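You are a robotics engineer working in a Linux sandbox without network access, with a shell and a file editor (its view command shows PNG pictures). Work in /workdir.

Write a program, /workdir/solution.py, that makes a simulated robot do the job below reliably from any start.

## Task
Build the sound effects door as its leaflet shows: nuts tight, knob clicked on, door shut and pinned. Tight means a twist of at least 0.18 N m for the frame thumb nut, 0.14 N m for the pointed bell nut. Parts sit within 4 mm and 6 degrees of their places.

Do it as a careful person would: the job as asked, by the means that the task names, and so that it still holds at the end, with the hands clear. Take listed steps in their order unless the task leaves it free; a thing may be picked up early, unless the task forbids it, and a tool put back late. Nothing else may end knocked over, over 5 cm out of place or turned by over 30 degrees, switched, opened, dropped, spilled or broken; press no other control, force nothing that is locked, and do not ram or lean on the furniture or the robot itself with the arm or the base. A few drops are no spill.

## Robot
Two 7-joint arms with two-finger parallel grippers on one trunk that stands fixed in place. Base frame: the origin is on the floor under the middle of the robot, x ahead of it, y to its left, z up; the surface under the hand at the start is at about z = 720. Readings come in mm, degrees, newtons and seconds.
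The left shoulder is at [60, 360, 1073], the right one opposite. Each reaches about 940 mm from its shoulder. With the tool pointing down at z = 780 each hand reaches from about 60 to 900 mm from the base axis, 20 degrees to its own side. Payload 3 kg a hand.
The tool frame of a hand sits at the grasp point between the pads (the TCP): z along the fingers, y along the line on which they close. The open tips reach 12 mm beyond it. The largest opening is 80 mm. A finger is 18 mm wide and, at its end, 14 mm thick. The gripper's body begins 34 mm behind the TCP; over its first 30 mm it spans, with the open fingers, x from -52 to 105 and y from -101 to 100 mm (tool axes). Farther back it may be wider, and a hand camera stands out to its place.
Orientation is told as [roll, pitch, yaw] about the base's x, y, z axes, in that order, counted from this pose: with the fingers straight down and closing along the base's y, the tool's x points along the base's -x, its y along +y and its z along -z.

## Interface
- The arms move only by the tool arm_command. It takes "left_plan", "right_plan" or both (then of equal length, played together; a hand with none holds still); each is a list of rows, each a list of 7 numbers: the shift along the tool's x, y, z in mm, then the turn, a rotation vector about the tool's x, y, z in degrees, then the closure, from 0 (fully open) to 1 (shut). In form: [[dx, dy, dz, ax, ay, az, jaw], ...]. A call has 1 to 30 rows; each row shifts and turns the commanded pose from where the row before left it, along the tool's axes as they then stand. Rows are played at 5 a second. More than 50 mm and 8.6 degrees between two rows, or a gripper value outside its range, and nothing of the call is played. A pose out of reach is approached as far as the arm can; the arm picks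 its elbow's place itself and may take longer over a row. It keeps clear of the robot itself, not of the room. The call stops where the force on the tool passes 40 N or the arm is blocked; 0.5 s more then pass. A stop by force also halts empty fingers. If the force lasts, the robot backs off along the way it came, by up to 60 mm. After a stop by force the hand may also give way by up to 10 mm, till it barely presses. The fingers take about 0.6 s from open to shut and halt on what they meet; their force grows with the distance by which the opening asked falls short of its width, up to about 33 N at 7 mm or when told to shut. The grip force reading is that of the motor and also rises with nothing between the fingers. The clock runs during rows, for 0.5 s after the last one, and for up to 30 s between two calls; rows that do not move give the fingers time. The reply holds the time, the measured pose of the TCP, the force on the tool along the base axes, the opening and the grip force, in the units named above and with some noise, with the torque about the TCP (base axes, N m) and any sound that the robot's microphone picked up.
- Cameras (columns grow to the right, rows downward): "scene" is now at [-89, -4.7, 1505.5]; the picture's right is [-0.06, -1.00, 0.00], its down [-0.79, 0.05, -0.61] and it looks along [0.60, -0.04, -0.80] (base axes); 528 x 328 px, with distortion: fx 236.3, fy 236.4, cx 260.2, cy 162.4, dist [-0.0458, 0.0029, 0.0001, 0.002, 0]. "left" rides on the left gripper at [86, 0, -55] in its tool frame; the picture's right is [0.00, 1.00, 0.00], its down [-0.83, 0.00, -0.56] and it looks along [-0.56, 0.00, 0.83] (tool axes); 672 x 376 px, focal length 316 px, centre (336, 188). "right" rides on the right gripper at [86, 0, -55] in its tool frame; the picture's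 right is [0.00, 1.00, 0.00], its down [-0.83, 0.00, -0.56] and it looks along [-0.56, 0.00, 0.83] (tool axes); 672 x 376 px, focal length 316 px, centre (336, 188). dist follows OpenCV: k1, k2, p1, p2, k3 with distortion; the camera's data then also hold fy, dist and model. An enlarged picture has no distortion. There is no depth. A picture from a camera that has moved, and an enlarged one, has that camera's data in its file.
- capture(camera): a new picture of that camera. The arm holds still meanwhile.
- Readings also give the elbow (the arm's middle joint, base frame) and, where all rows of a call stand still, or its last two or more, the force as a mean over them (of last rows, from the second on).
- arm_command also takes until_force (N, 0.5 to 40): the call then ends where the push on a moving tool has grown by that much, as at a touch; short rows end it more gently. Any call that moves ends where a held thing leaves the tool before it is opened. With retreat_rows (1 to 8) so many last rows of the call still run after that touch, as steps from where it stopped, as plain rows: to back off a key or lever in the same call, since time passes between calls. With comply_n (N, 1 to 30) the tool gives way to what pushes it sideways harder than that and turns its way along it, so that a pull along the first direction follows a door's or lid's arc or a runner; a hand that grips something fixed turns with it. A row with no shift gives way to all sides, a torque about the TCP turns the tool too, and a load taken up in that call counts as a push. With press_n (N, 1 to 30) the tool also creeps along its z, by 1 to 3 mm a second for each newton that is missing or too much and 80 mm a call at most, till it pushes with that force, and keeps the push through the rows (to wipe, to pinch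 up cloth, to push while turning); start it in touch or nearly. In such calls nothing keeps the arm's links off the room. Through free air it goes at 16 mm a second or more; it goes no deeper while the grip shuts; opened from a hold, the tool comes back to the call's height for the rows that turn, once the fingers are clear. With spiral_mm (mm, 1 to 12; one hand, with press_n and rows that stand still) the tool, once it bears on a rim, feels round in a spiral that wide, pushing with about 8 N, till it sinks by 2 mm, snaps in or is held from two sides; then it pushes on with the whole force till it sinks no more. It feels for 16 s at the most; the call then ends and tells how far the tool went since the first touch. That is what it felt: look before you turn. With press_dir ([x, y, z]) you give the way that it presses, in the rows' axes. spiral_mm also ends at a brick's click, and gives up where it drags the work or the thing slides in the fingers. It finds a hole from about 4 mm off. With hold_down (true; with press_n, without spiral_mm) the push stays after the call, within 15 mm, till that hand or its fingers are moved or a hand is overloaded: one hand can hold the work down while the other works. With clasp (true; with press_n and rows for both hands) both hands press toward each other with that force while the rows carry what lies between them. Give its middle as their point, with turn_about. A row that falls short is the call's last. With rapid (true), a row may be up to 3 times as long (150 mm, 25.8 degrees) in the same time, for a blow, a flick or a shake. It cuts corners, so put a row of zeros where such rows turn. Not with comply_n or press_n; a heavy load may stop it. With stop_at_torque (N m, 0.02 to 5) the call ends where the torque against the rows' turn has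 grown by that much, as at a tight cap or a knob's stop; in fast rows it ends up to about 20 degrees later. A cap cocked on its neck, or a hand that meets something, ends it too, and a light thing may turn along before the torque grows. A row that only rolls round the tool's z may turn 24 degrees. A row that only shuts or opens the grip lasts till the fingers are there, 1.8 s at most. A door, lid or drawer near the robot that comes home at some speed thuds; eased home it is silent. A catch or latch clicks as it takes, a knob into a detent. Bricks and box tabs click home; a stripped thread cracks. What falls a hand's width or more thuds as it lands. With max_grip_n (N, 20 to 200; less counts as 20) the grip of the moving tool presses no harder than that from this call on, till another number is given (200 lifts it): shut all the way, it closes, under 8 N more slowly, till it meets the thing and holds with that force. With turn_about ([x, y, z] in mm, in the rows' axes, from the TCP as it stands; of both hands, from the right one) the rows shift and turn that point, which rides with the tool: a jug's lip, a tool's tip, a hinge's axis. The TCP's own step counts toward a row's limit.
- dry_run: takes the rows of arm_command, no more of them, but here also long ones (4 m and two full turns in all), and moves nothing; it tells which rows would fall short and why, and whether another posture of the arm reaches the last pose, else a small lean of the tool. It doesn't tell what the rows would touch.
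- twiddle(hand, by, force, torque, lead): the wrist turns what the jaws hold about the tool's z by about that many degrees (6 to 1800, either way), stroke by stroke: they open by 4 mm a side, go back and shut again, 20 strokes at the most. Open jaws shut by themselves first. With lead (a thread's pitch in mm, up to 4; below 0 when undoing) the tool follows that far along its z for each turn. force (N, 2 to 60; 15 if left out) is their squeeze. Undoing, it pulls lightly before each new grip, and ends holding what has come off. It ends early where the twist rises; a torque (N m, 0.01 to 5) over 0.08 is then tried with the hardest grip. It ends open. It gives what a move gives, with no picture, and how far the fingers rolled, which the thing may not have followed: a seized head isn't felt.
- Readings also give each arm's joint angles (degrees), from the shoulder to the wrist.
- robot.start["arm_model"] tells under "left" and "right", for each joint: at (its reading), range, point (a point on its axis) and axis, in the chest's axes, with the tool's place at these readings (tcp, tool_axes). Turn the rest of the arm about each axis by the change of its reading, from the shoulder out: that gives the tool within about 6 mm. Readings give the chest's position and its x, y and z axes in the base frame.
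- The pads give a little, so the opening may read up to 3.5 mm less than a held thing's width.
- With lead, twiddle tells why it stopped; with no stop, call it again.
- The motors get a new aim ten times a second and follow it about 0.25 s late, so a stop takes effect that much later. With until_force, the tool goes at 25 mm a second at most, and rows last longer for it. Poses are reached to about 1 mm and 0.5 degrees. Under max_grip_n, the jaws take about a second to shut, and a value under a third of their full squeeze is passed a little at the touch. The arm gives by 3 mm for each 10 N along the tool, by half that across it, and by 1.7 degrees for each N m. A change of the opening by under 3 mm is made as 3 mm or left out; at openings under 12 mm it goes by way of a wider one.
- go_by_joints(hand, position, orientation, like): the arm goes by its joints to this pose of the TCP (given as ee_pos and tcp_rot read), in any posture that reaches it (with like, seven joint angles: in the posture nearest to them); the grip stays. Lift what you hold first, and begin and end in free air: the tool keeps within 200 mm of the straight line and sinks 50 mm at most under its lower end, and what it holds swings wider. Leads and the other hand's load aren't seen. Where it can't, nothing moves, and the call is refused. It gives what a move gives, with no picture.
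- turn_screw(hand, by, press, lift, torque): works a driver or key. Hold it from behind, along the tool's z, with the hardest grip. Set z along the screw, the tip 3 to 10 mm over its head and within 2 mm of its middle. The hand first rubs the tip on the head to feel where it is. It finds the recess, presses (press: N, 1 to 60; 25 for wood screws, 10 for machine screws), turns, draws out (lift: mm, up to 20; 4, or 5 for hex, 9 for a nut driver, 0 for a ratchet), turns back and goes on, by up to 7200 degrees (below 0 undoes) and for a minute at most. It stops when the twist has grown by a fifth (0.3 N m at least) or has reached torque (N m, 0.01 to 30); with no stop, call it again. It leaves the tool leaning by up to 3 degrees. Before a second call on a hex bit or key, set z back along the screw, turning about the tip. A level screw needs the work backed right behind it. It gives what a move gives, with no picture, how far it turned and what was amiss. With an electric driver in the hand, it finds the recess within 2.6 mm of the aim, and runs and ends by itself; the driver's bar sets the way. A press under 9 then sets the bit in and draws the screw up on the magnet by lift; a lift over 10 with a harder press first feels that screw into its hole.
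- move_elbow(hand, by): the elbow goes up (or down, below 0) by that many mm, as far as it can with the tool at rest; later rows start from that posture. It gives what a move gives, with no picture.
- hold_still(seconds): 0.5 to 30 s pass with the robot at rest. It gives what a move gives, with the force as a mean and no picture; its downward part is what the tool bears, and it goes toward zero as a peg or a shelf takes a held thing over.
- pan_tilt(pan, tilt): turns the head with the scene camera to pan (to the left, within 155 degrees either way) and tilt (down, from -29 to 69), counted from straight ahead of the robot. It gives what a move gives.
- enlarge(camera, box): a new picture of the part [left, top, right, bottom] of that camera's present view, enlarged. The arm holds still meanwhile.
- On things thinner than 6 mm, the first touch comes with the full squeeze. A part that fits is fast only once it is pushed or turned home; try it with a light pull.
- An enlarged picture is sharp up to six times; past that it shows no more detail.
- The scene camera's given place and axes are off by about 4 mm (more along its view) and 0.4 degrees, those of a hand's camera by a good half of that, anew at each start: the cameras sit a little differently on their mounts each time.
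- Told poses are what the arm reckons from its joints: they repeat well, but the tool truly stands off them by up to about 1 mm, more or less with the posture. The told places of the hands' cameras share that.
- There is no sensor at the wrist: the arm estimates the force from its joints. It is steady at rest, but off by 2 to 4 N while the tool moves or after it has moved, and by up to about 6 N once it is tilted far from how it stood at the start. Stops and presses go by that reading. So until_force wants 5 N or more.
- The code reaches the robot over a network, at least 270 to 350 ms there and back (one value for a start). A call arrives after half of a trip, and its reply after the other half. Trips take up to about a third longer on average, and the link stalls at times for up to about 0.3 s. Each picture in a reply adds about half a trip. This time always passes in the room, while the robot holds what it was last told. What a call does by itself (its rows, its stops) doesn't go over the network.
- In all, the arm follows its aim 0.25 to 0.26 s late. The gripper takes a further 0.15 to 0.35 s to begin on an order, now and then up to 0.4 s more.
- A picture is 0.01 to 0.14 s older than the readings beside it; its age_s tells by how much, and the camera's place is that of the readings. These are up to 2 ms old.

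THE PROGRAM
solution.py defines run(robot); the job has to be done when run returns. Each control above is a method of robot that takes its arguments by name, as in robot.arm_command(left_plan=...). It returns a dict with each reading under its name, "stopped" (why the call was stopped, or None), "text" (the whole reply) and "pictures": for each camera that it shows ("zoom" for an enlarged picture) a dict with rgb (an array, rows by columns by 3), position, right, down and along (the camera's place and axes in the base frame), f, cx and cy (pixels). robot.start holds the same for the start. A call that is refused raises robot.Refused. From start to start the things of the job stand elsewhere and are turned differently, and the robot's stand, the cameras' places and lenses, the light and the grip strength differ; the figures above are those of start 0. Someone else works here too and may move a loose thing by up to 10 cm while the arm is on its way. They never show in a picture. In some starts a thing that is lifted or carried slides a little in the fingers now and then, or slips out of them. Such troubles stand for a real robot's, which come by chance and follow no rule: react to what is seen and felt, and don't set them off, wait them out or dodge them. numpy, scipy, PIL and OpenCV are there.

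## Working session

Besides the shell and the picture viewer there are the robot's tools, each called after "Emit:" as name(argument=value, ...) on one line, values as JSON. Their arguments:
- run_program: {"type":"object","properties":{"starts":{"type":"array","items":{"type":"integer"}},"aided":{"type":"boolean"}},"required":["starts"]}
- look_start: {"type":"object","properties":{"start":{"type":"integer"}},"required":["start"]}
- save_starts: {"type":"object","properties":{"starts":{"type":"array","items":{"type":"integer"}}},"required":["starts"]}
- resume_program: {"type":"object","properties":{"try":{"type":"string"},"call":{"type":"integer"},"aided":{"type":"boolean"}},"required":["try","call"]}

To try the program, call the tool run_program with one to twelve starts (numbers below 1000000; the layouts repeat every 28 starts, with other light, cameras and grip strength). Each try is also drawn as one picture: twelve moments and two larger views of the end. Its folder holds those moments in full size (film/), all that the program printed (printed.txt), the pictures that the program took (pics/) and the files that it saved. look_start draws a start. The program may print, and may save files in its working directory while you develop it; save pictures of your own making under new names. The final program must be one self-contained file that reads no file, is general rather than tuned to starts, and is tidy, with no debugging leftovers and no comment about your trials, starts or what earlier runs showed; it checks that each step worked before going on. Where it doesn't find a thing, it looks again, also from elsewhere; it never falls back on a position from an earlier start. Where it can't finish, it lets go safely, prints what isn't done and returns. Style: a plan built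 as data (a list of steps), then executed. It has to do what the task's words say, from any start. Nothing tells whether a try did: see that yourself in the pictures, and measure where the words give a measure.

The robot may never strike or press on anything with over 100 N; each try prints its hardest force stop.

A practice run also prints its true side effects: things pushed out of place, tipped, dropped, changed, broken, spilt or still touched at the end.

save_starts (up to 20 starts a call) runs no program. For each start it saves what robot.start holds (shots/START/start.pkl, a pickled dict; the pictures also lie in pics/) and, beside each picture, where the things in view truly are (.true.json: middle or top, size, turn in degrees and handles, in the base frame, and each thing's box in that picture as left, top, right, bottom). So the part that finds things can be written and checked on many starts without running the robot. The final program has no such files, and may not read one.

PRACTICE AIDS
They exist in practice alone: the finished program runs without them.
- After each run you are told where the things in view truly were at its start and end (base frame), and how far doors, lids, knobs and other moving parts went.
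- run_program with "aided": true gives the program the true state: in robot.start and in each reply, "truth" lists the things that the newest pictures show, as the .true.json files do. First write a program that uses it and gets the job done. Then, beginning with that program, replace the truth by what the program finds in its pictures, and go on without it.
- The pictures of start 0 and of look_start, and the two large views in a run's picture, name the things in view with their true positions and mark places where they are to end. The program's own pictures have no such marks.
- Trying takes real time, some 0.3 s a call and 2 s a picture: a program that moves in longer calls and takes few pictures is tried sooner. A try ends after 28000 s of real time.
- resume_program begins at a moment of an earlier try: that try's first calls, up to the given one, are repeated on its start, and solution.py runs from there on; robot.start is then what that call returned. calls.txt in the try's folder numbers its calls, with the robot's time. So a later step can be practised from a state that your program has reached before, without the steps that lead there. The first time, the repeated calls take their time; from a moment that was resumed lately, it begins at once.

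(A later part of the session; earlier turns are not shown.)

```bash
cd /workdir; cat src/50* src/55* src/60*
```

```text
# ---------------------------------------------------------------- the arms' build

LINKS = [turn(X, tilt) @ shift(out, 0, up) for out, up, tilt in (
    (0, 0, 0), (0, 0, -90), (0, 316, 90), (82.5, 0, 90), (-82.5, 384, -90), (0, 0, 90), (88, 0, 90))]
FLANGE_TO_TOOL = shift(0, 0, 207) @ turn(Z, 180)
EASY_POSTURE = np.array([0.0, 0, 0, -110, 0, 130, 0])
LENS = shift(85.63, 0, -54.55) @ turn(Y, -34.1) @ turn(Z, 90)
HAND_VIEW = np.array([1.0, 0.56])
PAD_MIDDLE = 3.5
MOST_STRAIN = 4.0
BERTH = 42.0


def slab(low, high, at=np.eye(4)):
    return Shape().box(low, high, at=at, edges=False).solids[0]


def rod(a, b, radius):
    a, b = np.array(a, float), np.array(b, float)
    return shift((a + b) / 2) @ align(Z, b - a), np.array([radius, radius, np.linalg.norm(b - a) / 2]), True


ARM_SOLIDS = [
    (2, rod((0, 0, -316), (0, 0, 0), 65)),
    (3, rod((0, 0, -80), (0, 0, 80), 70)),
    (4, rod((0, 0, -384), (0, 0, -200), 60)),
    (4, slab((-52, -10, -230), (52, 128, 52))),
    (5, rod((0, 0, -48), (0, 0, 20), 50)),
    (5, slab((0, -48, -42), (88, 50, 42))),
    (6, rod((0, 0, -85), (0, 0, 30), 46)),
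]
PALM_SOLIDS = [
    slab((-21, -103, -100), (21, 103, -34)),
    slab((-32, -32, -102), (32, 32, -85)),
    slab((-53, -18, -82), (-28, 18, -44)),
    slab((-14, -16, -15), (14, 16, 15), shift(94, 0, -66) @ turn(Y, -34)),
    rod((30, 0, -92), (90, 0, -66), 8),
    slab((-32, -92, -152), (32, 92, -100)),
    rod((0, 0, -200), (0, 0, -108), 46),
]
FINGER_SOLIDS = [
    slab((-8.8, 0, -5.5), (8.8, 14.5, 12)),
    slab((-9.6, 8, -16), (9.6, 21, -5.5)),
    slab((-10.5, 13, -34), (10.5, 26, -16)),
]
FINGER_EDGES = [
    ((-8.75, 1.5, -5.65), (-8.75, 7, -5.65)), ((8.75, 1.5, -5.55), (8.75, 8, -5.55)),
    ((8.75, 9.8, -5), (8.75, 9.8, 9)), ((8.75, 14.7, -5), (8.75, 14.6, 9)), ((6.5, 2, 11.6), (6.5, 13, 11.6)),
    ((8.75, 16.05, -6), (10.5, 24.35, -21)), ((-8.75, 7.95, -6), (-10.5, 17.1, -21)),
]


def open_fingers():
    """The edges of the wide open fingers that the hand's own camera sees."""
    shape, facing = Shape(), unit(X - Z)
    for ends, side in itertools.product(FINGER_EDGES, (1, -1)):
        shape.line(*(np.add(ends, 40 * Y) * (1, side, 1)), facing, facing)
    return shape


def hand_solids(tools, openings):
    """The solids of a hand, each with its poses for many tool poses."""
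    spread = np.tile(np.eye(4), (len(tools), 1, 1))
    spread[:, 1, 3] = np.divide(openings, 2)
    fingers = [tools @ side @ spread for side in (np.eye(4), turn(Z, 180))]
    return carry(tools, PALM_SOLIDS) + [solid for finger in fingers for solid in carry(finger, FINGER_SOLIDS)]


def carry(poses, solids):
    return [(poses @ at, half, is_round) for at, half, is_round in solids]


def single(solids):
    """Solids that were given with many poses, in the first of these."""
    return [(poses[0], half, is_round) for poses, half, is_round in solids]


def every(solids):
    return [(pose, half, is_round) for poses, half, is_round in solids for pose in poses]


class Kinematics:
    """One arm's joints. Angles are counted alike for both arms, whose readings mirror each other."""

    def __init__(self, side, start):
        model = start["arm_model"][side]
        mirror = 1 if side == "right" else -1
        self.signs, self.zeros = np.array([mirror, 1, mirror, -1, mirror, -1, mirror]), 180.0 * np.eye(7)[5]
        self.shoulder = np.add(start["chest position"], model["point"][0])
        self.low, self.high = np.sort(self.from_reading(np.array(model["range"]).T), axis=0)

    def from_reading(self, angles):
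        return self.signs * np.asarray(angles) + self.zeros

    def to_reading(self, joints):
        return (joints - self.zeros) * self.signs

    def frames(self, joints):
        """The poses of the seven links and of the tool, for many postures at once."""
        angles = np.radians(joints)
        spins = np.zeros(angles.shape + (4, 4)) + np.eye(4)
        spins[..., 0, 0] = spins[..., 1, 1] = np.cos(angles)
        spins[..., 1, 0], spins[..., 0, 1] = np.sin(angles), -np.sin(angles)
        poses = [shift(self.shoulder)]
        for i, link in enumerate(LINKS):
            poses.append(poses[-1] @ link @ spins[..., i, :, :])
        return np.stack(poses[1:] + [poses[-1] @ FLANGE_TO_TOOL], axis=-3)

    def tool(self, joints):
        return self.frames(joints)[..., 7, :, :]

    def link_solids(self, joints):
        frames = self.frames(np.atleast_2d(joints))
        return [(frames[:, link] @ at, half, is_round) for link, (at, half, is_round) in ARM_SOLIDS]

    def solve(self, goals, joints, rounds=12, ease=0.0):
        """Postures near the given ones that reach the goals, and which of them do."""
        joints = np.array(joints, float)
        for done in range(rounds + 1):
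            frames = self.frames(joints)
            tool, axes = frames[:, 7], frames[:, :7, :3, 2]
            spin = Rotation.from_matrix(goals[:, :3, :3] @ tool[:, :3, :3].transpose(0, 2, 1))
            miss = np.c_[(goals[:, :3, 3] - tool[:, :3, 3]) / 300, spin.as_rotvec()]
            if done == rounds:
                return joints, np.linalg.norm(miss, axis=1) < 0.003
            slopes = np.concatenate([np.cross(axes, tool[:, None, :3, 3] - frames[:, :7, :3, 3]) / 300, axes], axis=2)
            inverse = slopes @ np.linalg.inv(slopes.transpose(0, 2, 1) @ slopes + 5e-4 * np.eye(6))
            wish = np.radians(self.relief(joints)) * ease * (done < rounds - 6)
            step = wish + (inverse @ (miss - dot(slopes.transpose(0, 2, 1), wish[:, None]))[..., None])[..., 0]
            step *= np.minimum(1, 0.4 / np.maximum(np.abs(step).max(axis=1, keepdims=True), 1e-9))
            joints = np.clip(joints + np.degrees(step), self.low + 2, self.high - 2)

    def relief(self, joints):
        """The change of each joint that would ease the posture."""
        pushed = np.maximum(self.low + 30 - joints, 0) - np.maximum(joints - self.high + 30, 0)
        return (EASY_POSTURE - joints) * np.array([0.2, 0.1, 0.6, 0, 0.25, 0, 0]) + pushed

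    def strain(self, joints):
        """Near 0 for an easy posture; above 1 close to a joint's end or to full stretch."""
        room = np.minimum(joints - self.low, self.high - joints)
        room[..., 3] = np.minimum(room[..., 3], -joints[..., 3] - 27)
        cramped = (np.maximum(30 - room, 0) / 20) ** 3
        twisted = (joints - EASY_POSTURE) / np.array([200, 200, 100, 1e4, 220, 300, 500])
        return cramped.sum(axis=-1) + (twisted ** 2).sum(axis=-1)

    def postures(self, goals):
        """For each goal a few postures that reach it, with their strains (infinite for a miss)."""
        spins = (-150, -50, 50, 150)
        seeds = np.tile(EASY_POSTURE, (len(goals), len(spins), 1))
        seeds[..., 0] = azimuth((goals[:, :3, 3] - 200 * goals[:, :3, 2] - self.shoulder).T)[:, None]
        seeds[..., 6] = np.clip(spins, self.low[6] + 10, self.high[6] - 10)
        joints, reached = self.solve(np.repeat(goals, len(spins), axis=0), seeds.reshape(-1, 7), 36, 0.5)
        strain = np.where(reached, self.strain(joints), np.inf)
        return joints.reshape(seeds.shape), strain.reshape(seeds.shape[:2])


def height_over_table(solids):
    """The height of the lowest point of solids, each given with many poses, for each of these poses."""
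    heights = []
    for poses, half, is_round in solids:
        up = np.abs(poses[:, 2, :3])
        below = np.hypot(up[:, 0], up[:, 1]) * half[0] + up[:, 2] * half[2] if is_round else up @ half
        heights.append(poses[:, 2, 3] - below - TABLE_Z)
    return np.min(heights, axis=0)


class Room:
    """What an arm must keep clear of: the table and points on all things."""

    def __init__(self, points):
        self.points, self.tree = points, cKDTree(points)

    def clearance(self, solids, enough=30.0, table=True):
        """The least distance from solids, each given with many poses, for each of these poses."""
        least = np.minimum(height_over_table(solids) if table else np.inf, np.full(len(solids[0][0]), float(enough)))
        for poses, half, is_round in solids:
            span = np.linalg.norm(half[1:] if is_round else half)
            nearest = self.tree.query(poses[:, :3, 3], distance_upper_bound=span + enough)[0]
            for i in np.flatnonzero((nearest - span < least) & (least > -5)):
                near = self.points[self.tree.query_ball_point(poses[i, :3, 3], span + max(least[i], 0) + 1e-3)]
                local = (near - poses[i, :3, 3]) @ poses[i, :3, :3]
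                least[i] = distance_to(local, half, is_round).min(initial=least[i])
        return least



# ---------------------------------------------------------------- ways to hold a part


class Grip:
    """A pose of the tool in a part's frame, with the openings on the part and clear of it."""

    def __init__(self, tool, width, cost):
        self.tool, self.width, self.opening, self.cost = tool, width, width + 9, cost
        self.tilt = angle_between(tool[:3, 2], -Z)


def holds(point, closing, width, tilts, cost=0.0, untilted=-Z):
    """Pads round a point and closing along a line, with the tool tilted about that line (0 is from the top)."""
    found = []
    for tilt, side in itertools.product(tilts, (1, -1)):
        along, across = apply(turn(closing, tilt), untilted), side * closing
        pads = frame(np.array([np.cross(across, along), across, along]).T, point)
        found.append(Grip(pads @ shift(0, 0, -PAD_MIDDLE), width, cost))
    return found


def tip_drop(tilt):
    """How far the fingertips' lowest corner lies under the middle of the pads."""
    return 8.5 * abs(np.cos(np.radians(tilt))) + 8.75 * abs(np.sin(np.radians(tilt)))


def upright_holds(width, tips, tilts=(0, 20, 35, 45)):
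    """Holds on a round part that keep the fingertips so high over its foot."""
    return [grip for tilt in tilts for grip in holds((0, 0, tips + tip_drop(tilt)), Y, width, [tilt], tilt / 200)]


def post_holds(x, y, width, middle):
    return (holds((x, y, 151), X, width, range(-120, 121, 15))
            + holds((x, y, middle), X, width, (70, 90, 110), 0.1)
            + holds((0, -1, -17), X, 20, (90, 105, 120, 135), 0.4))


def pin_holds():
    found = holds((0, 0, 42), Y, 13.5, (0, 10, 20), 0.1)
    for tilt in (40, 50, 65, 90, 115, 130):
        found += holds((tip_drop(90 - tilt) - 4.8, 0, 35), Y, 13.5, [tilt])
    for tilt in (65, 90, 115):
        found += holds((tip_drop(90 - tilt) - 4.8, 0, 14), Y, 5.6, [tilt], 0.3)
    for tilt in (0, 20, -20, 40, -40):
        found += holds((tip_drop(tilt) - 4.8, 0, PIN_LENGTH / 2), Z, PIN_LENGTH, [tilt], 0.8, -X)
    return found


HOLDS = {
    "hinge post": post_holds(0, -1, 28, 75),
    "latch post": post_holds(-4.55, 1, 37, 45),
    "door": holds((0, 0, 146), Y, 12, (0, 15, 30, -15, -30)),
    "lintel": [grip for x in (36, -36, 52, -52, 87, -87) for tilt in (0, 20, -20)
               for grip in holds((x, 0, 3 + tip_drop(tilt)), Y, 28, [tilt], abs(x) / 300 + abs(tilt) / 200)],
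    "thumb nut": upright_holds(25.5, 3.5),
    "bell nut": upright_holds(21.5, 3.0),
    "dome": upright_holds(50, 2.0),
    "knob": upright_holds(27, 9.0, (0, 20, 35, 45, 55)),
    "pin": pin_holds(),
}


def hands_of(grips, spin=np.eye(4), back=0.0):
    tools = spin @ np.array([grip.tool for grip in grips]) @ shift(0, 0, -back)
    return hand_solids(tools, [grip.opening for grip in grips])


@functools.cache
def grips_for(kind):
    """All grips on a kind of part in which only the pads touch it."""
    clear = Room(skin(SHAPES[kind].solids, 2.5)).clearance(hands_of(HOLDS[kind]), table=False)
    return [grip for grip, room in zip(HOLDS[kind], clear) if room > 2.5]


@functools.cache
def partners(kind, first):
    """The grips in which a second hand can take a part from the first, with the part's spin between them."""
    room = Room(skin([solid for back in (0, 40) for solid in single(hands_of([first], back=back))], 6.0))
    found = {}
    for spin in (turn(Z, 90), np.eye(4)) if kind in ROUND else (np.eye(4),):
        clear = np.min([room.clearance(hands_of(grips_for(kind), spin, back), 8, False) for back in (0, 40)], axis=0)
        found |= {grip: spin for grip, free in zip(grips_for(kind), clear) if free > 4}
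    return found


# ---------------------------------------------------------------- moving an arm

CHANCE = np.random.default_rng(0)


class Trouble(Exception):
    """A step did not go as it should."""


def told_angles(tool):
    """A tool's roll, pitch and yaw as the robot counts them."""
    yaw = azimuth(-tool[:, 0])
    rest = turn(Z, -yaw) @ tool @ TOOL_DOWN
    return [float(angle) for angle in (azimuth((rest[1, 1], -rest[1, 2])), azimuth((rest[0, 0], -rest[2, 0])), yaw)]


class Arm(Kinematics):
    """One arm with its gripper and its camera."""

    def __init__(self, cell, side):
        super().__init__(side, cell.robot.start)
        self.cell, self.side = cell, side
        self.jaw, self.lens, self.vias = 0.0, LENS, []
        self.load, self.grip, self.in_hand = None, None, None
        parking = shift(330, 520 if side == "left" else -520, 1100) @ TOOL_DOWN
        postures, strains = self.postures(parking[None])
        self.parked = postures[0, np.argmin(strains[0])]

    def reading(self, name):
        return np.array(self.cell.readings[f"{self.side}_{name}"], float)

    @property
    def pose(self):
        angles = Rotation.from_euler("xyz", self.reading("tcp_rot"), degrees=True)
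        return frame(angles.as_matrix(), self.reading("ee_pos")) @ TOOL_DOWN

    @property
    def joints(self):
        return self.from_reading(self.reading("joint angles"))

    @property
    def opening(self):
        return float(self.reading("grip_width"))

    @property
    def other(self):
        return next(arm for arm in self.cell.arms if arm is not self)

    def solids(self, joints, loaded=True):
        """The solids of the arm, its hand and its load, each with its poses for many postures."""
        tools = self.tool(np.atleast_2d(joints))
        load = carry(tools @ self.in_hand, self.load.shape.solids) if self.load and loaded else []
        return hand_solids(tools, self.opening) + load + self.link_solids(joints)

    def berth(self, joints=None):
        """The arm's solids as the other arm must reckon with them: the robot keeps its links well apart."""
        joints = self.joints if joints is None else joints
        links = [(poses, half + BERTH, is_round) for poses, half, is_round in self.link_solids(joints)]
        return self.solids(joints) + links

    def play(self, poses, **options):
        """Leads the tool through the poses, one a row, and returns the last reply."""
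        steps = [twist(inv(a) @ b) for a, b in zip([self.pose] + list(poses), poses)]
        rows = [[*map(float, step), self.jaw] for step in steps]
        for first in range(0, len(rows), 30):
            reply = self.cell.call("arm_command", **{f"{self.side}_plan": rows[first:first + 30]}, **options)
            if reply["stopped"]:
                break
        return reply

    def line(self, goal, stride=20.0, rest=0, **options):
        """Moves the tool straight to the goal, by about stride mm a row."""
        start = self.pose
        step = twist(inv(start) @ goal)
        rows = int(np.ceil(max(np.linalg.norm(step[:3]) / stride, np.linalg.norm(step[3:]) / 5, 1)))
        poses = [start @ from_twist(step * (i + 1) / rows) for i in range(rows)]
        return self.play(poses + [goal] * rest, **options)

    def expect_free(self, reply):
        if reply["stopped"]:
            raise Trouble(f"the {self.side} arm was stopped: {reply['stopped']}")

    def glide(self, goal, stride=15.0, **options):
        """Moves straight through free air."""
        self.expect_free(self.line(goal, stride, **options))

    def set_opening(self, opening, **options):
        jaw = float(np.clip(1 - opening / 80, 0, 1))
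        if jaw != self.jaw or abs(opening - self.opening) > 3:
            self.jaw = jaw
            self.play([self.pose] * 2, **options)

    def way_out(self, joints, room, margin):
        """The nearest posture with enough room that a straight move reaches without coming closer to anything."""
        tool, here = self.tool(joints), room.clearance(self.solids(joints), margin)[0]
        directions = [Z, -tool[:3, 2], *(unit(heading(side) + rise * Z) for rise in (2, 0.5) for side in range(0, 360, 45))]
        directions, postures = np.array(directions), np.tile(joints, (len(directions), 1))
        best, most = joints, here
        for length in range(12, 260, 12):
            if most >= margin or not len(directions):
                break
            goals = np.array([shift(length * direction) @ tool for direction in directions])
            postures, reached = self.solve(goals, postures, 6)
            clear = np.where(reached, room.clearance(self.solids(postures), margin), -np.inf)
            if clear.max() > most:
                best, most = postures[clear.argmax()], clear.max()
            directions, postures = directions[clear > here - 1.5], postures[clear > here - 1.5]
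        return best, most

    def passes(self, a, b, room, margin):
        way = np.linspace(a, b, int(np.abs(b - a).max() / 2) + 2)
        return all(room.clearance(self.solids(way[part]), margin).min() >= margin
                   for part in (slice(len(way) // 10, None, 5), slice(None)))

    def detour(self, start, end, room, margin):
        """The shortest clear chain of postures from start to end, by way of raised and drawn back ones."""
        between = start + np.clip(CHANCE.uniform(-0.6, 1.6, (90, 1)), 0, 1) * (end - start)
        tools = self.tool(between)
        tools[:, :3, 3] += CHANCE.uniform((-260, -140, -60), (40, 140, 280), (90, 3))
        vias, reached = self.solve(tools, between, 20, 0.2)
        vias = np.vstack([vias[reached & (self.strain(vias) < MOST_STRAIN)], self.parked, *self.vias[-12:]])
        nodes = np.vstack([start, end, vias[room.clearance(self.solids(vias), 50) >= margin + 3]])
        places = np.c_[nodes, self.tool(nodes)[:, :3, 3] / 4]
        lengths, clear = np.linalg.norm(places[:, None] - places, axis=2) + 15, set()
        for _ in range(250):
            nexts = dijkstra(lengths, indices=1, return_predecessors=True)[1]
            path = [0]
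            while path[-1] not in (1, -9999):
                path.append(nexts[path[-1]])
            if path[-1] != 1:
                break
            for leg in sorted(set(zip(path, path[1:])) - clear):
                if not self.passes(*nodes[list(leg)], room, margin):
                    lengths[leg] = lengths[leg[::-1]] = np.inf
                    break
                clear.add(leg)
            else:
                self.vias += list(nodes[path[1:-1]])
                return list(nodes[path])
        return None

    def route(self, source, goal, room, tightness=(0.85, 0.7, 0.55, 0.45)):
        """Postures that lead from one to another without touching anything, or None."""
        (start, first), (end, last) = (self.way_out(joints, room, 36) for joints in (source, goal))
        for margin in np.multiply(tightness, min(first, last)):
            way = [start, end] if self.passes(start, end, room, margin) else self.detour(start, end, room, margin)
            if way:
                return np.array([source, *way, goal])
        return None

    def travel(self, goal):
        """Takes the arm to a posture through free air, easing in and out."""
        if max(gap(self.pose, self.tool(goal))) < 2 and np.abs(goal - self.joints).max() < 25:
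            return
        way = self.route(self.joints, goal, self.cell.room(self.other.berth()))
        if way is None:
            raise Trouble(f"the {self.side} arm finds no clear way")
        fine = np.vstack([np.linspace(a, b, 60) for a, b in zip(way, way[1:])])
        tools = self.tool(fine)
        steps = np.array([gap(a, b) for a, b in zip(tools, tools[1:])])
        cost = np.max([steps[:, 0] / 28, steps[:, 1] / 5.5, np.abs(np.diff(fine, axis=0)).max(axis=1) / 7], axis=0)
        along = np.r_[0, np.cumsum(cost)]
        share = np.linspace(0, 1, int(along[-1] * 1.05) + 3)[1:]
        marks = along[-1] * (share - 0.4 * np.sin(2 * np.pi * share) / (2 * np.pi))
        postures = np.array([np.interp(marks, along, joint) for joint in fine.T]).T
        self.expect_free(self.play(list(self.tool(postures))))
        if np.abs(goal - self.joints).max() > 25:
            self.take_posture(goal)

    def take_posture(self, goal):
        pose = self.tool(goal)
        self.expect_free(self.cell.call("go_by_joints", hand=self.side, position=pose[:3, 3].tolist(),
                                        orientation=told_angles(pose), like=self.to_reading(goal).tolist()))

    def park(self):
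        if gap(self.pose, self.tool(self.parked))[0] > 20:
            self.travel(self.parked)

    def capture(self):
        data = self.cell.call("capture", camera=self.side)["pictures"][self.side]
        self.cell.readings[f"{self.side}_tcp_rot"] = told_angles(told_pose(data) @ inv(LENS))
        return Picture(data, self.side, self.pose, self.lens, self.cell.robot_solids())

    def rate(self, room, paths, openings):
        """Postures for short straight paths of tool poses, and their costs (infinite if one won't do)."""
        count, length = paths.shape[:2]
        postures, costs = np.zeros((count, length, 7)), np.full(count, np.inf)
        hands = hand_solids(paths.reshape(-1, 4, 4), np.repeat(np.broadcast_to(openings, count), length))
        left = np.flatnonzero(height_over_table(hands).reshape(count, length).min(axis=1) > 1.2)
        if len(left):
            joints, strains = self.postures(paths[left, 0])
            postures[left, 0], costs[left] = joints[range(len(left)), strains.argmin(axis=1)], strains.min(axis=1)
        for k in range(1, length):
            left = np.flatnonzero(costs < MOST_STRAIN)
            if len(left):
                postures[left, k], reached = self.solve(paths[left, k], postures[left, k - 1], 18, 0.2)
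                costs[left] = np.where(reached, np.maximum(costs[left], self.strain(postures[left, k])), np.inf)
        costs[costs >= MOST_STRAIN] = np.inf
        for k in range(length):
            left = np.flatnonzero(np.isfinite(costs))
            if len(left):
                hand = room.clearance([(poses[left * length + k], *rest) for poses, *rest in hands], 25, False)
                links = room.clearance(self.link_solids(postures[left, k]), 60)
                costs[left] += np.where(hand > 1.5, (np.maximum(12 - hand, 0) / 12) ** 3 + (25 - hand) / 200, np.inf)
                costs[left] += np.where(links > 20, ((60 - links) / 40) ** 2 / 2, np.inf)
        return postures, costs
```

```bash
cd /workdir; cat src/70* src/75*
```

```text
# ---------------------------------------------------------------- the robot and its table

PADS = shift(0, 0, PAD_MIDDLE)
SLIDE_IN_HAND = (0.7, 0.3, 0.7, 0.7, 1.5, 0.7)
LOOSE_ON_TABLE = (6, 6, 0.7, 0.1, 0.1, 5)
STANCE_ERROR = (1.2, 1.2, 1.2, 0.12, 0.12, 0.12)
NEARLY_SHUT = 2


class Cell:
    """The robot, the things on its table and what is known of where they are."""

    def __init__(self, robot):
        self.robot, self.readings = robot, dict(robot.start)
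        self.arms = [Arm(self, side) for side in ("left", "right")]
        self.table, self.scene_lens, self.pan = None, np.eye(4), robot.start["head pan, tilt"][0]
        self.done, self.ajar = [], NEARLY_SHUT
        self.things = {kind: Thing(kind, kind) for kind in SHAPES if kind != "thumb nut"}
        self.things.update({name: Thing(name, "thumb nut") for name in ("first nut", "second nut")})

    def __getitem__(self, name):
        return self.things[name]

    def call(self, control, **arguments):
        try:
            reply = getattr(self.robot, control)(**arguments)
        except self.robot.Refused as refusal:
            raise Trouble(f"{control} was refused: {refusal}") from None
        self.readings.update(reply)
        reply["stopped"] = reply.get("stopped") or next((key for key in reply if "out of reach" in key), None)
        for arm in self.arms:
            if arm.load:
                self.move(arm.load, arm.pose @ arm.in_hand)
        return reply

    def nudge(self, moves, rows=1):
        """Shifts the aims of both hands at once."""
        plans = {f"{arm.side}_plan": [[*(move @ arm.pose[:3, :3] / rows).tolist(), 0, 0, 0, arm.jaw]] * rows
                 for arm, move in moves.items()}
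        return self.call("arm_command", **plans)

    def known(self):
        return [thing for thing in self.things.values() if thing.pose is not None]

    def built(self):
        return [self["plinth"]] + [thing for thing in self.things.values() if thing.fitted_by]

    def move(self, thing, pose):
        """Takes a thing to be at a pose, with all that is fitted to it."""
        for other in self.built()[1:]:
            if other.fitted_by.host == thing.name:
                self.move(other, pose @ inv(thing.pose) @ other.pose)
        thing.pose = pose

    def loose(self):
        return [thing for thing in self.known() if not thing.fitted_by and not self.holder(thing)]

    def holder(self, thing):
        return next((arm for arm in self.arms if arm.load is thing), None)

    def room(self, solids=(), without=()):
        """The things that no hand holds, and further solids that are given with many poses."""
        points = [thing.points() for thing in self.known() if not self.holder(thing) and thing not in without]
        points += [self.table.clutter] if self.table else []
        return Room(np.vstack(points + [skin(every(solids), 16.0), [[0, 0, 0]]]))

    def robot_solids(self):
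        return [solid for arm in self.arms for solid in single(arm.solids(arm.joints, loaded=False))]

    def enlarge(self, picture, point, across):
        """An enlarged picture that is about so many mm high round a point, if the point is in view."""
        local = apply(inv(picture.eye), point)
        if local[2] < 20 or not picture.shows(picture.pixels(local)):
            return []
        half = picture.size / 2 / np.clip(picture.size[1] * local[2] / (picture.f * across), 1.5, 6)
        middle = np.clip(picture.pixels(local) + 0.5, half, picture.size - half)
        reply = self.call("enlarge", camera=picture.camera, box=np.r_[middle - half, middle + half].tolist())
        return [Picture(reply["pictures"]["zoom"], picture.camera, picture.stance, picture.lens, picture.blockers)]

    def park(self):
        for arm in sorted(self.arms, key=lambda arm: -abs(arm.pose[1, 3])):
            arm.park()

    def overview(self, aside=0):
        """One sharp picture of all the table within reach, pieced together from enlargements of the scene."""
        self.park()
        self.call("pan_tilt", pan=self.pan + aside, tilt=48)
        scene, tiles = self.robot.start["pictures"]["scene"], []
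        half = np.array(scene["rgb"].shape[1::-1]) / 2 * scene["f"] / OVERVIEW_FOCUS
        for sight in map(np.array, itertools.product((0, -0.49, 0.49), (-0.12, 0.17, -0.41))):
            middle = sight * (1 + scene["dist"][0] * (sight @ sight)) * scene["f"] + (scene["cx"], scene["cy"])
            reply = self.call("enlarge", camera="scene", box=np.r_[middle - half, middle + half].tolist())
            tiles.append(reply["pictures"]["zoom"])
        return Picture(stitched(tiles), "scene", told_pose(tiles[0]), self.scene_lens, self.robot_solids())

    def chain(self, thing, chains, camera, doubt=1.0):
        """The links of a thing's pose, with the freedoms that it has where it is."""
        if thing not in chains:
            arm, step = self.holder(thing), thing.fitted_by
            if arm:
                slide = np.add(np.multiply(SLIDE_IN_HAND, (doubt, 1, doubt, 1, doubt, 1)), 0 if camera == arm.side else STANCE_ERROR)
                chains[thing] = [arm.pose, Unknown(PADS, slide), inv(PADS) @ arm.in_hand]
            elif step:
                pivot = Unknown(inv(self[step.host].pose) @ thing.pose @ shift(step.pivot), step.play)
                chains[thing] = self.chain(self[step.host], chains, camera) + [pivot, inv(shift(step.pivot))]
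            else:
                chains[thing] = [Unknown(thing.spot(), LOOSE_ON_TABLE), thing.rest]
        return chains[thing]

    def attempt(self, pictures, things, reaches):
        """One fit of things to pictures: the things' chains and the shares of their edges that were found."""
        camera, chains, errors = pictures[0].camera, {}, {id(pictures[0].stance): np.eye(4)}
        views = [(picture, [picture.stance, errors.setdefault(id(picture.stance), Unknown(np.eye(4), STANCE_ERROR)),
                            picture.lens], picture.blockers, []) for picture in pictures]
        items = [(thing.shape, self.chain(thing, chains, camera, reaches[0] / 1.5)) for thing in things]
        others = [solid for thing in self.known() if thing not in things for solid in thing.solids()]
        return chains, np.array(fit(views, items, others, reaches))

    def measure(self, pictures, things, needed=None):
        """Fits things to pictures, in the terms of the first picture's stance.

        Returns the things that agree too little with the pictures; if there are any, nothing changes.
        """
        chains, shares = self.attempt(pictures, things, (1.5, 1.2, 0.8, 0.8))
        for reaches, enough in (((5, 2.5, 1.2, 0.8), 0.97), ((12, 8, 5, 2.5, 1.2, 0.8), 0.6)):
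            if shares.min() < enough:
                other_chains, other_shares = self.attempt(pictures, things, reaches)
                if other_shares.sum() > shares.sum() + 0.02:
                    chains, shares = other_chains, other_shares
        unseen = [thing for thing, share in zip(things, shares) if share < 0.5 and thing in (needed or things)]
        if not unseen:
            moved = list(things) + (self.built() if self["plinth"] in chains else [])
            for thing, chain in [(thing, self.chain(thing, chains, pictures[0].camera)) for thing in moved]:
                thing.pose = chain_pose(chain)
                if self.holder(thing):
                    self.holder(thing).in_hand = chain_pose(chain[1:])
        return unseen


# ---------------------------------------------------------------- choosing hands, grips and viewpoints

STAND_OFF, LIFT, HOVER = 75.0, 55.0, 9.0
HAND_OVER_COST, FAIR_VIEW, GOOD_ENOUGH = 1.0, 2.4, 3.0


@dataclass(eq=False)
class Stand:
    """An arm with a grip at a part, whose axes are counted anew by a symmetry."""
    arm: Arm
    grip: Grip
    symmetry: np.ndarray = None
    postures: np.ndarray = None
    cost: float = 0.0
    backing: np.ndarray = None      # the other arm's postures if it has to take the push


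@dataclass
class Way:
    """The stands in which a part is held in turn, and the meetings at which it changes hands."""
    stands: list
    meetings: list
    cost: float


def stands(cell, part, grips, path, backings=None):
    """For each arm and grip the best stand on a path of tool poses, a function of the tool's pose in the part."""
    cases = list(itertools.product(grips, part.symmetries))
    paths = np.array([path(symmetry @ grip.tool) for grip, symmetry in cases])
    found = []
    for arm in cell.arms:
        for backing, extra in backings(arm.other) if backings else [(None, 0)]:
            helper = arm.other.berth(backing) if backings else arm.other.solids(arm.other.parked, loaded=False)
            postures, costs = arm.rate(cell.room(helper, without=[part]), paths, [grip.opening for grip, _ in cases])
            found += [Stand(arm, *cases[i], postures[i], costs[i] + cases[i][0].cost / 2 + extra, backing)
                      for i in np.flatnonzero(np.isfinite(costs))]
    return list({(stand.arm, stand.grip): stand for stand in sorted(found, key=lambda stand: -stand.cost)}.values())


def picks(cell, part, pose):
    return stands(cell, part, grips_for(part.kind),
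                  lambda tool: [pose @ tool @ shift(0, 0, -STAND_OFF), pose @ tool, shift(0, 0, LIFT) @ pose @ tool])


def placings(cell, step):
    part, seat = cell[step.part], step.seat(cell)
    lead_in, home = seat @ shift(0, 0, step.depth + HOVER) @ shift(step.lead_in), seat @ shift(0, 0, step.drop)
    grips = [grip for grip in grips_for(part.kind) if grip.tilt < step.tilt + 1 and abs(grip.tool[2, 1]) < 0.5]
    backings = functools.partial(fingertip_backings, cell, seat @ shift(0, 0, -step.backed)) if step.backed else None
    return stands(cell, part, grips, lambda tool: [lead_in @ tool, home @ tool, home @ tool @ shift(0, 0, -STAND_OFF)],
                  backings)


def fingertip_backings(cell, point, arm):
    """A few pairs of postures, standing off and close, in which shut fingertips take a push along a pose's -z."""
    tips, push = skin(single(hand_solids(np.eye(4)[None], 0))[len(PALM_SOLIDS):], 3.0), -point[:3, 2]
    paths, costs = [], []
    for aside, down, roll in itertools.product(range(-60, 61, 12), range(0, 61, 12), range(0, 360, 20)):
        along = -apply(turn(Z, aside), push) * np.cos(np.radians(down)) - Z * np.sin(np.radians(down))
        turned = align(Z, along) @ turn(Z, roll)
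        depths = apply(turned, tips) @ push
        nearest = apply(turned, tips[depths < depths.min() + 0.5].mean(axis=0))
        if angle_between(along, -push) < 62 and abs(turned[2, 1]) < 0.6:
            paths.append([shift(point[:3, 3] + away * push - nearest) @ turned for away in (40, 10)])
            costs.append(angle_between(along, -push) / 150)
    postures, rated = arm.rate(cell.room(), np.array(paths), 0)
    return [(postures[i], rated[i] + costs[i]) for i in np.argsort(rated + costs)[:7:3] if np.isfinite(rated[i])]


def swings(cell, ajar):
    """The stands in which a hand can take the door by its top and swing it shut from this angle."""
    door, arc = cell["door"], [door_seat(cell, angle) for angle in np.linspace(ajar, NEARLY_SHUT, 4)]
    if cell.room(without=cell.built()).clearance(carry(np.array(arc), door.shape.solids), 5).min() < 5:
        return []
    with supposing(cell):
        cell["knob"].pose = None
        return stands(cell, door, grips_for("door"), lambda tool: [arc[0] @ tool @ shift(0, 0, -STAND_OFF)]
                      + [pose @ tool for pose in arc] + [arc[-1] @ tool @ shift(0, 0, -STAND_OFF)])


def meeting(cell, part, giver, taker):
    """Postures in which one stand can hand a part to another, or None."""
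    spin = partners(part.kind, giver.grip)[taker.grip]
    tools = {giver.arm: giver.grip.tool, taker.arm: spin @ taker.grip.tool}
    middle = np.mean([tool[:3, 3] for tool in tools.values()], axis=0)
    turns = Rotation.random(1500, random_state=0).as_matrix()
    inward = {arm: unit([0.4, -np.sign(arm.shoulder[1]), -0.8]) for arm in tools}
    awkward = sum(angle_between(turns @ tool[:3, 2], inward[arm]) ** 2 for arm, tool in tools.items())
    turned = np.array([frame(rotation) @ shift(-middle) for rotation in turns[np.argsort(awkward)[:40]]])
    room = cell.room(without=[part])
    for z, x, y in itertools.product((890, 970, 1070), (430, 520), (0, 130, -130)):
        poses = shift(x, y, z) @ turned
        poses = poses[room.clearance(carry(poses, part.shape.solids), 40) >= 40]
        if not len(poses):
            continue
        rated = [arm.rate(room, np.stack([poses @ tool @ shift(0, 0, -STAND_OFF), poses @ tool], axis=1), 60)
                 for arm, tool in tools.items()]
        costs = rated[0][1] + rated[1][1]
        for i in np.argsort(costs)[:4]:
            if costs[i] < 1.5 and arms_apart(giver.arm, rated[0][0][i], rated[1][0][i]):
                return rated[0][0][i], rated[1][0][i], spin
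    return None


def arms_apart(arm, postures, others):
    """Whether each arm's links keep well clear of the whole other arm."""
    return all(Room(skin(every(a.solids(own, loaded=False)), 25.0)).clearance(a.other.link_solids(theirs), 40).min() >= 40
               for a, own, theirs in ((arm, postures, others), (arm.other, others, postures)))


def best_way(cell, part, starts, ends):
    """The cheapest way from one of the starts to one of the ends, with up to two changes of hands."""
    ways = [Way([start, end], [], start.cost + end.cost) for start in starts for end in ends
            if start.arm is end.arm and start.grip is end.grip]
    best = min(ways, key=lambda way: way.cost, default=Way([], [], np.inf))
    chains = []
    for start, end in itertools.product(starts, ends):
        cost = start.cost + end.cost + HAND_OVER_COST
        if cost < best.cost and start.arm is not end.arm and end.grip in partners(part.kind, start.grip):
            chains.append(Way([start, end], [], cost))
        if cost + HAND_OVER_COST < best.cost and start.arm is end.arm:
            between = [grip for grip in partners(part.kind, start.grip) if grip in partners(part.kind, end.grip)]
            chains += [Way([start, Stand(start.arm.other, grip), end], [], cost + HAND_OVER_COST + grip.cost)
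                       for grip in between if end.grip in partners(part.kind, grip)]
    for way in sorted(chains, key=lambda way: way.cost)[:5]:
        way.meetings = [meeting(cell, part, *pair) for pair in zip(way.stands, way.stands[1:])]
        if all(way.meetings):
            return way
    return best


def first_stands(cell, part):
    arm = cell.holder(part)
    return [Stand(arm, arm.grip)] if arm else picks(cell, part, part.pose)


def way_to_fit(cell, step):
    part = cell[step.part]
    return best_way(cell, part, first_stands(cell, part), placings(cell, step))


@contextlib.contextmanager
def supposing(cell):
    """Whatever is supposed of the things meanwhile is forgotten afterwards."""
    kept = [(thing, thing.pose, thing.rest, thing.fitted_by) for thing in cell.things.values()]
    try:
        yield
    finally:
        for thing, *state in kept:
            thing.pose, thing.rest, thing.fitted_by = state


@contextlib.contextmanager
def foreseeing(cell, step):
    """The table as it will be when this step's turn has come."""
    with supposing(cell):
        for earlier in PLAN[len(cell.done):PLAN.index(step)]:
            cell.move(cell[earlier.part], earlier.seat(cell))
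            cell[earlier.part].fitted_by = earlier
        yield


def choose_ajar(cell):
    """Sets how far the door is to stand open while two hands squeeze the knob on."""
    costs = {}
    for cell.ajar in (NEARLY_SHUT, 30, 55, 80):
        costs[cell.ajar] = 0
        for step in [step for step in PLAN if step.part in ("door", "knob")][:2 if cell.ajar == NEARLY_SHUT else 3]:
            with foreseeing(cell, step):
                found = placings(cell, step) if step.drive else swings(cell, cell.ajar)
            costs[cell.ajar] += min((stand.cost for stand in found), default=np.inf)
        if costs[cell.ajar] < GOOD_ENOUGH:
            break
    cell.ajar = min(costs, key=costs.get)


def free_spots(cell, part):
    """Poses in which a part could rest on the bare table, the roomiest and handiest first."""
    yaws = [0] if part.kind in ROUND and abs(part.rest[2, 2]) > 0.9 else range(0, 360, 30)
    spots = np.array([on_table(x, y, yaw) for x in range(340, 760, 25) for y in range(-500, 501, 25) for yaw in yaws])
    outline = apply(part.rest, part.skin[::max(1, len(part.skin) // 40)]) * (1, 1, 0)
    points = np.einsum("nij,kj->nki", spots[:, :3, :3], outline) + spots[:, None, :3, 3]
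    others = np.vstack([thing.points()[::3] for thing in cell.known() if thing is not part] + [cell.table.clutter])
    room = cKDTree(others[:, :2]).query(points[..., :2], distance_upper_bound=70)[0].min(axis=1)
    to_plinth = np.linalg.norm(spots[:, :2, 3] - cell["plinth"].pose[:2, 3], axis=1)
    costs = (np.maximum(70 - room, 0) / 30 + np.maximum(230 - to_plinth, 0) / 60
             + np.hypot(spots[:, 0, 3] - 480, spots[:, 1, 3] / 2) / 150)
    costs += np.random.default_rng(0).uniform(0, 0.6, len(costs))
    usable = np.flatnonzero((room > 22) & (cell.table.margin(points).min(axis=1) > 40))
    return spots[usable[np.argsort(costs[usable])]] @ part.rest


def way_to_better_spot(cell, step):
    """A way to a spot from which the part can be fitted when its turn has come, and that spot."""
    part = cell[step.part]
    starts = first_stands(cell, part)
    with foreseeing(cell, step):
        ends = placings(cell, step)
    best, least = (None, None), np.inf
    for pose in free_spots(cell, part)[:24 if starts else 0]:
        with foreseeing(cell, step):
            later = best_way(cell, part, picks(cell, part, pose), ends).cost
        if later < least:
            way = best_way(cell, part, starts, picks(cell, part, pose))
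            if way.cost + 2 * later < least:
                best, least = (way, pose), way.cost + 2 * later
        if least < min(start.cost for start in starts) + 2.5:
            break
    return best


def aim(target, side, elevation, distance):
    """The pose of a camera that looks at a target from a side."""
    along = -heading(side) * np.cos(np.radians(elevation)) - Z * np.sin(np.radians(elevation))
    right = heading(side + 90)
    return frame(np.array([right, np.cross(along, right), along]).T, target - distance * along)


def viewpoint(cell, arm, eyes, costs, keep_off):
    """The best posture that the arm can get to for one of the camera poses, turned any way about its view; its cost."""
    order = np.argsort(costs)
    order = order[np.isfinite(np.take(costs, order))]
    room, rolls = cell.room(keep_off), [turn(Z, roll) @ inv(LENS) for roll in range(0, 360, 45)]
    best, least, blocked = None, np.inf, 0
    for first in range(0, len(order), 12):
        if costs[order[first]] + 0.4 > least or blocked > 6:
            break
        batch = np.repeat(order[first:first + 12], len(rolls))
        tools = np.array([eyes[i] @ rolls[k % len(rolls)] for k, i in enumerate(batch)])
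        roomy = np.flatnonzero(room.clearance(hand_solids(tools, 80), 35) >= 35)
        if len(roomy):
            postures, rated = arm.rate(room, tools[roomy, None], 80)
            rated += np.take(costs, batch[roomy]) + np.abs(postures[:, 0] - arm.joints).max(axis=1) / 400
            for i in np.argsort(rated)[:3]:
                if rated[i] < least:
                    if arm.route(arm.parked, postures[i, 0], room, [0.8]) is None:
                        blocked += 1
                    else:
                        best, least = postures[i, 0], rated[i]
    return best, least


def watch_posts(cell, step, stand):
    """Postures in which the other hand sees a hovering part meet its place, so that two sides are seen in all; their cost."""
    worker, part, groups = stand.arm, cell[step.part], []
    with supposing(cell):
        hovering = part.pose = step.seat(cell) @ shift(0, 0, step.depth + HOVER) @ stand.symmetry
        for mark in apply(hovering, step.marks):
            for points in (part.points(), np.vstack([thing.points() for thing in cell.built()])):
                distances = np.linalg.norm(points - mark, axis=1)
                groups.append(CHANCE.choice(points[distances < distances.min() + 25], 80))
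        solids = [solid for thing in cell.known() for solid in thing.solids()]
    tool, points = hovering @ stand.grip.tool, np.vstack(groups)
    solids += single(hand_solids(tool[None], stand.grip.width) + worker.link_solids(stand.postures[1]))
    keep_off = worker.berth(stand.postures) + carry(worker.tool(stand.postures[:2]) @ inv(stand.grip.tool), part.shape.solids)
    middle = points.mean(axis=0)

    def shown(eye):
        local = apply(inv(eye), points)
        seen = np.all(np.abs(local[:, :2]) < HAND_VIEW * local[:, 2:], axis=1) & ~hidden(points, eye[:3, 3], solids, -0.8)
        return seen.reshape(len(groups), -1).mean(axis=1).min()

    eyes = [aim(middle, side, elevation, distance) for side in CHANCE.uniform(0, 20) + np.arange(0, 360, 20)
            for elevation in (12, 25, 40, 55) for distance in (230, 320)]
    costs = np.array([4 * max(0.45 - share, 0) if share > 0.08 else np.inf for share in map(shown, eyes)])
    costs += [np.linalg.norm(eye[:3, 3] - middle) / 300 for eye in eyes]
    sights, postures, total = [tool @ LENS] if shown(tool @ LENS) > 0.15 else [], [], []
    while len(sights) < 2:
        alike = [sum(2 * (unit(middle - sight[:3, 3]) @ eye[:3, 2]) ** 4 for sight in sights) for eye in eyes]
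        posture, cost = viewpoint(cell, worker.other, eyes, costs + alike, keep_off)
        if posture is None:
            return [], np.inf
        postures.append(posture)
        total.append(cost)
        sights.append(worker.other.tool(posture) @ LENS)
    return postures, max(total)


def watched_way(cell, step):
    """The best way to fit a part for which the other hand can watch, and that hand's postures."""
    part = cell[step.part]
    starts, ends, best, least = first_stands(cell, part), placings(cell, step), (None, None), np.inf
    for _ in range(5):
        way = best_way(cell, part, starts, ends)
        if way.cost + FAIR_VIEW >= least:
            break
        end = way.stands[-1]
        posts, cost = watch_posts(cell, step, end)
        if way.cost + cost < least:
            best, least = (way, posts), way.cost + cost
        ends.remove(end)
        for other in ends:
            other.cost += np.clip(cost - FAIR_VIEW, 0, 2) / 2 * (other.arm is end.arm)
    return best
```

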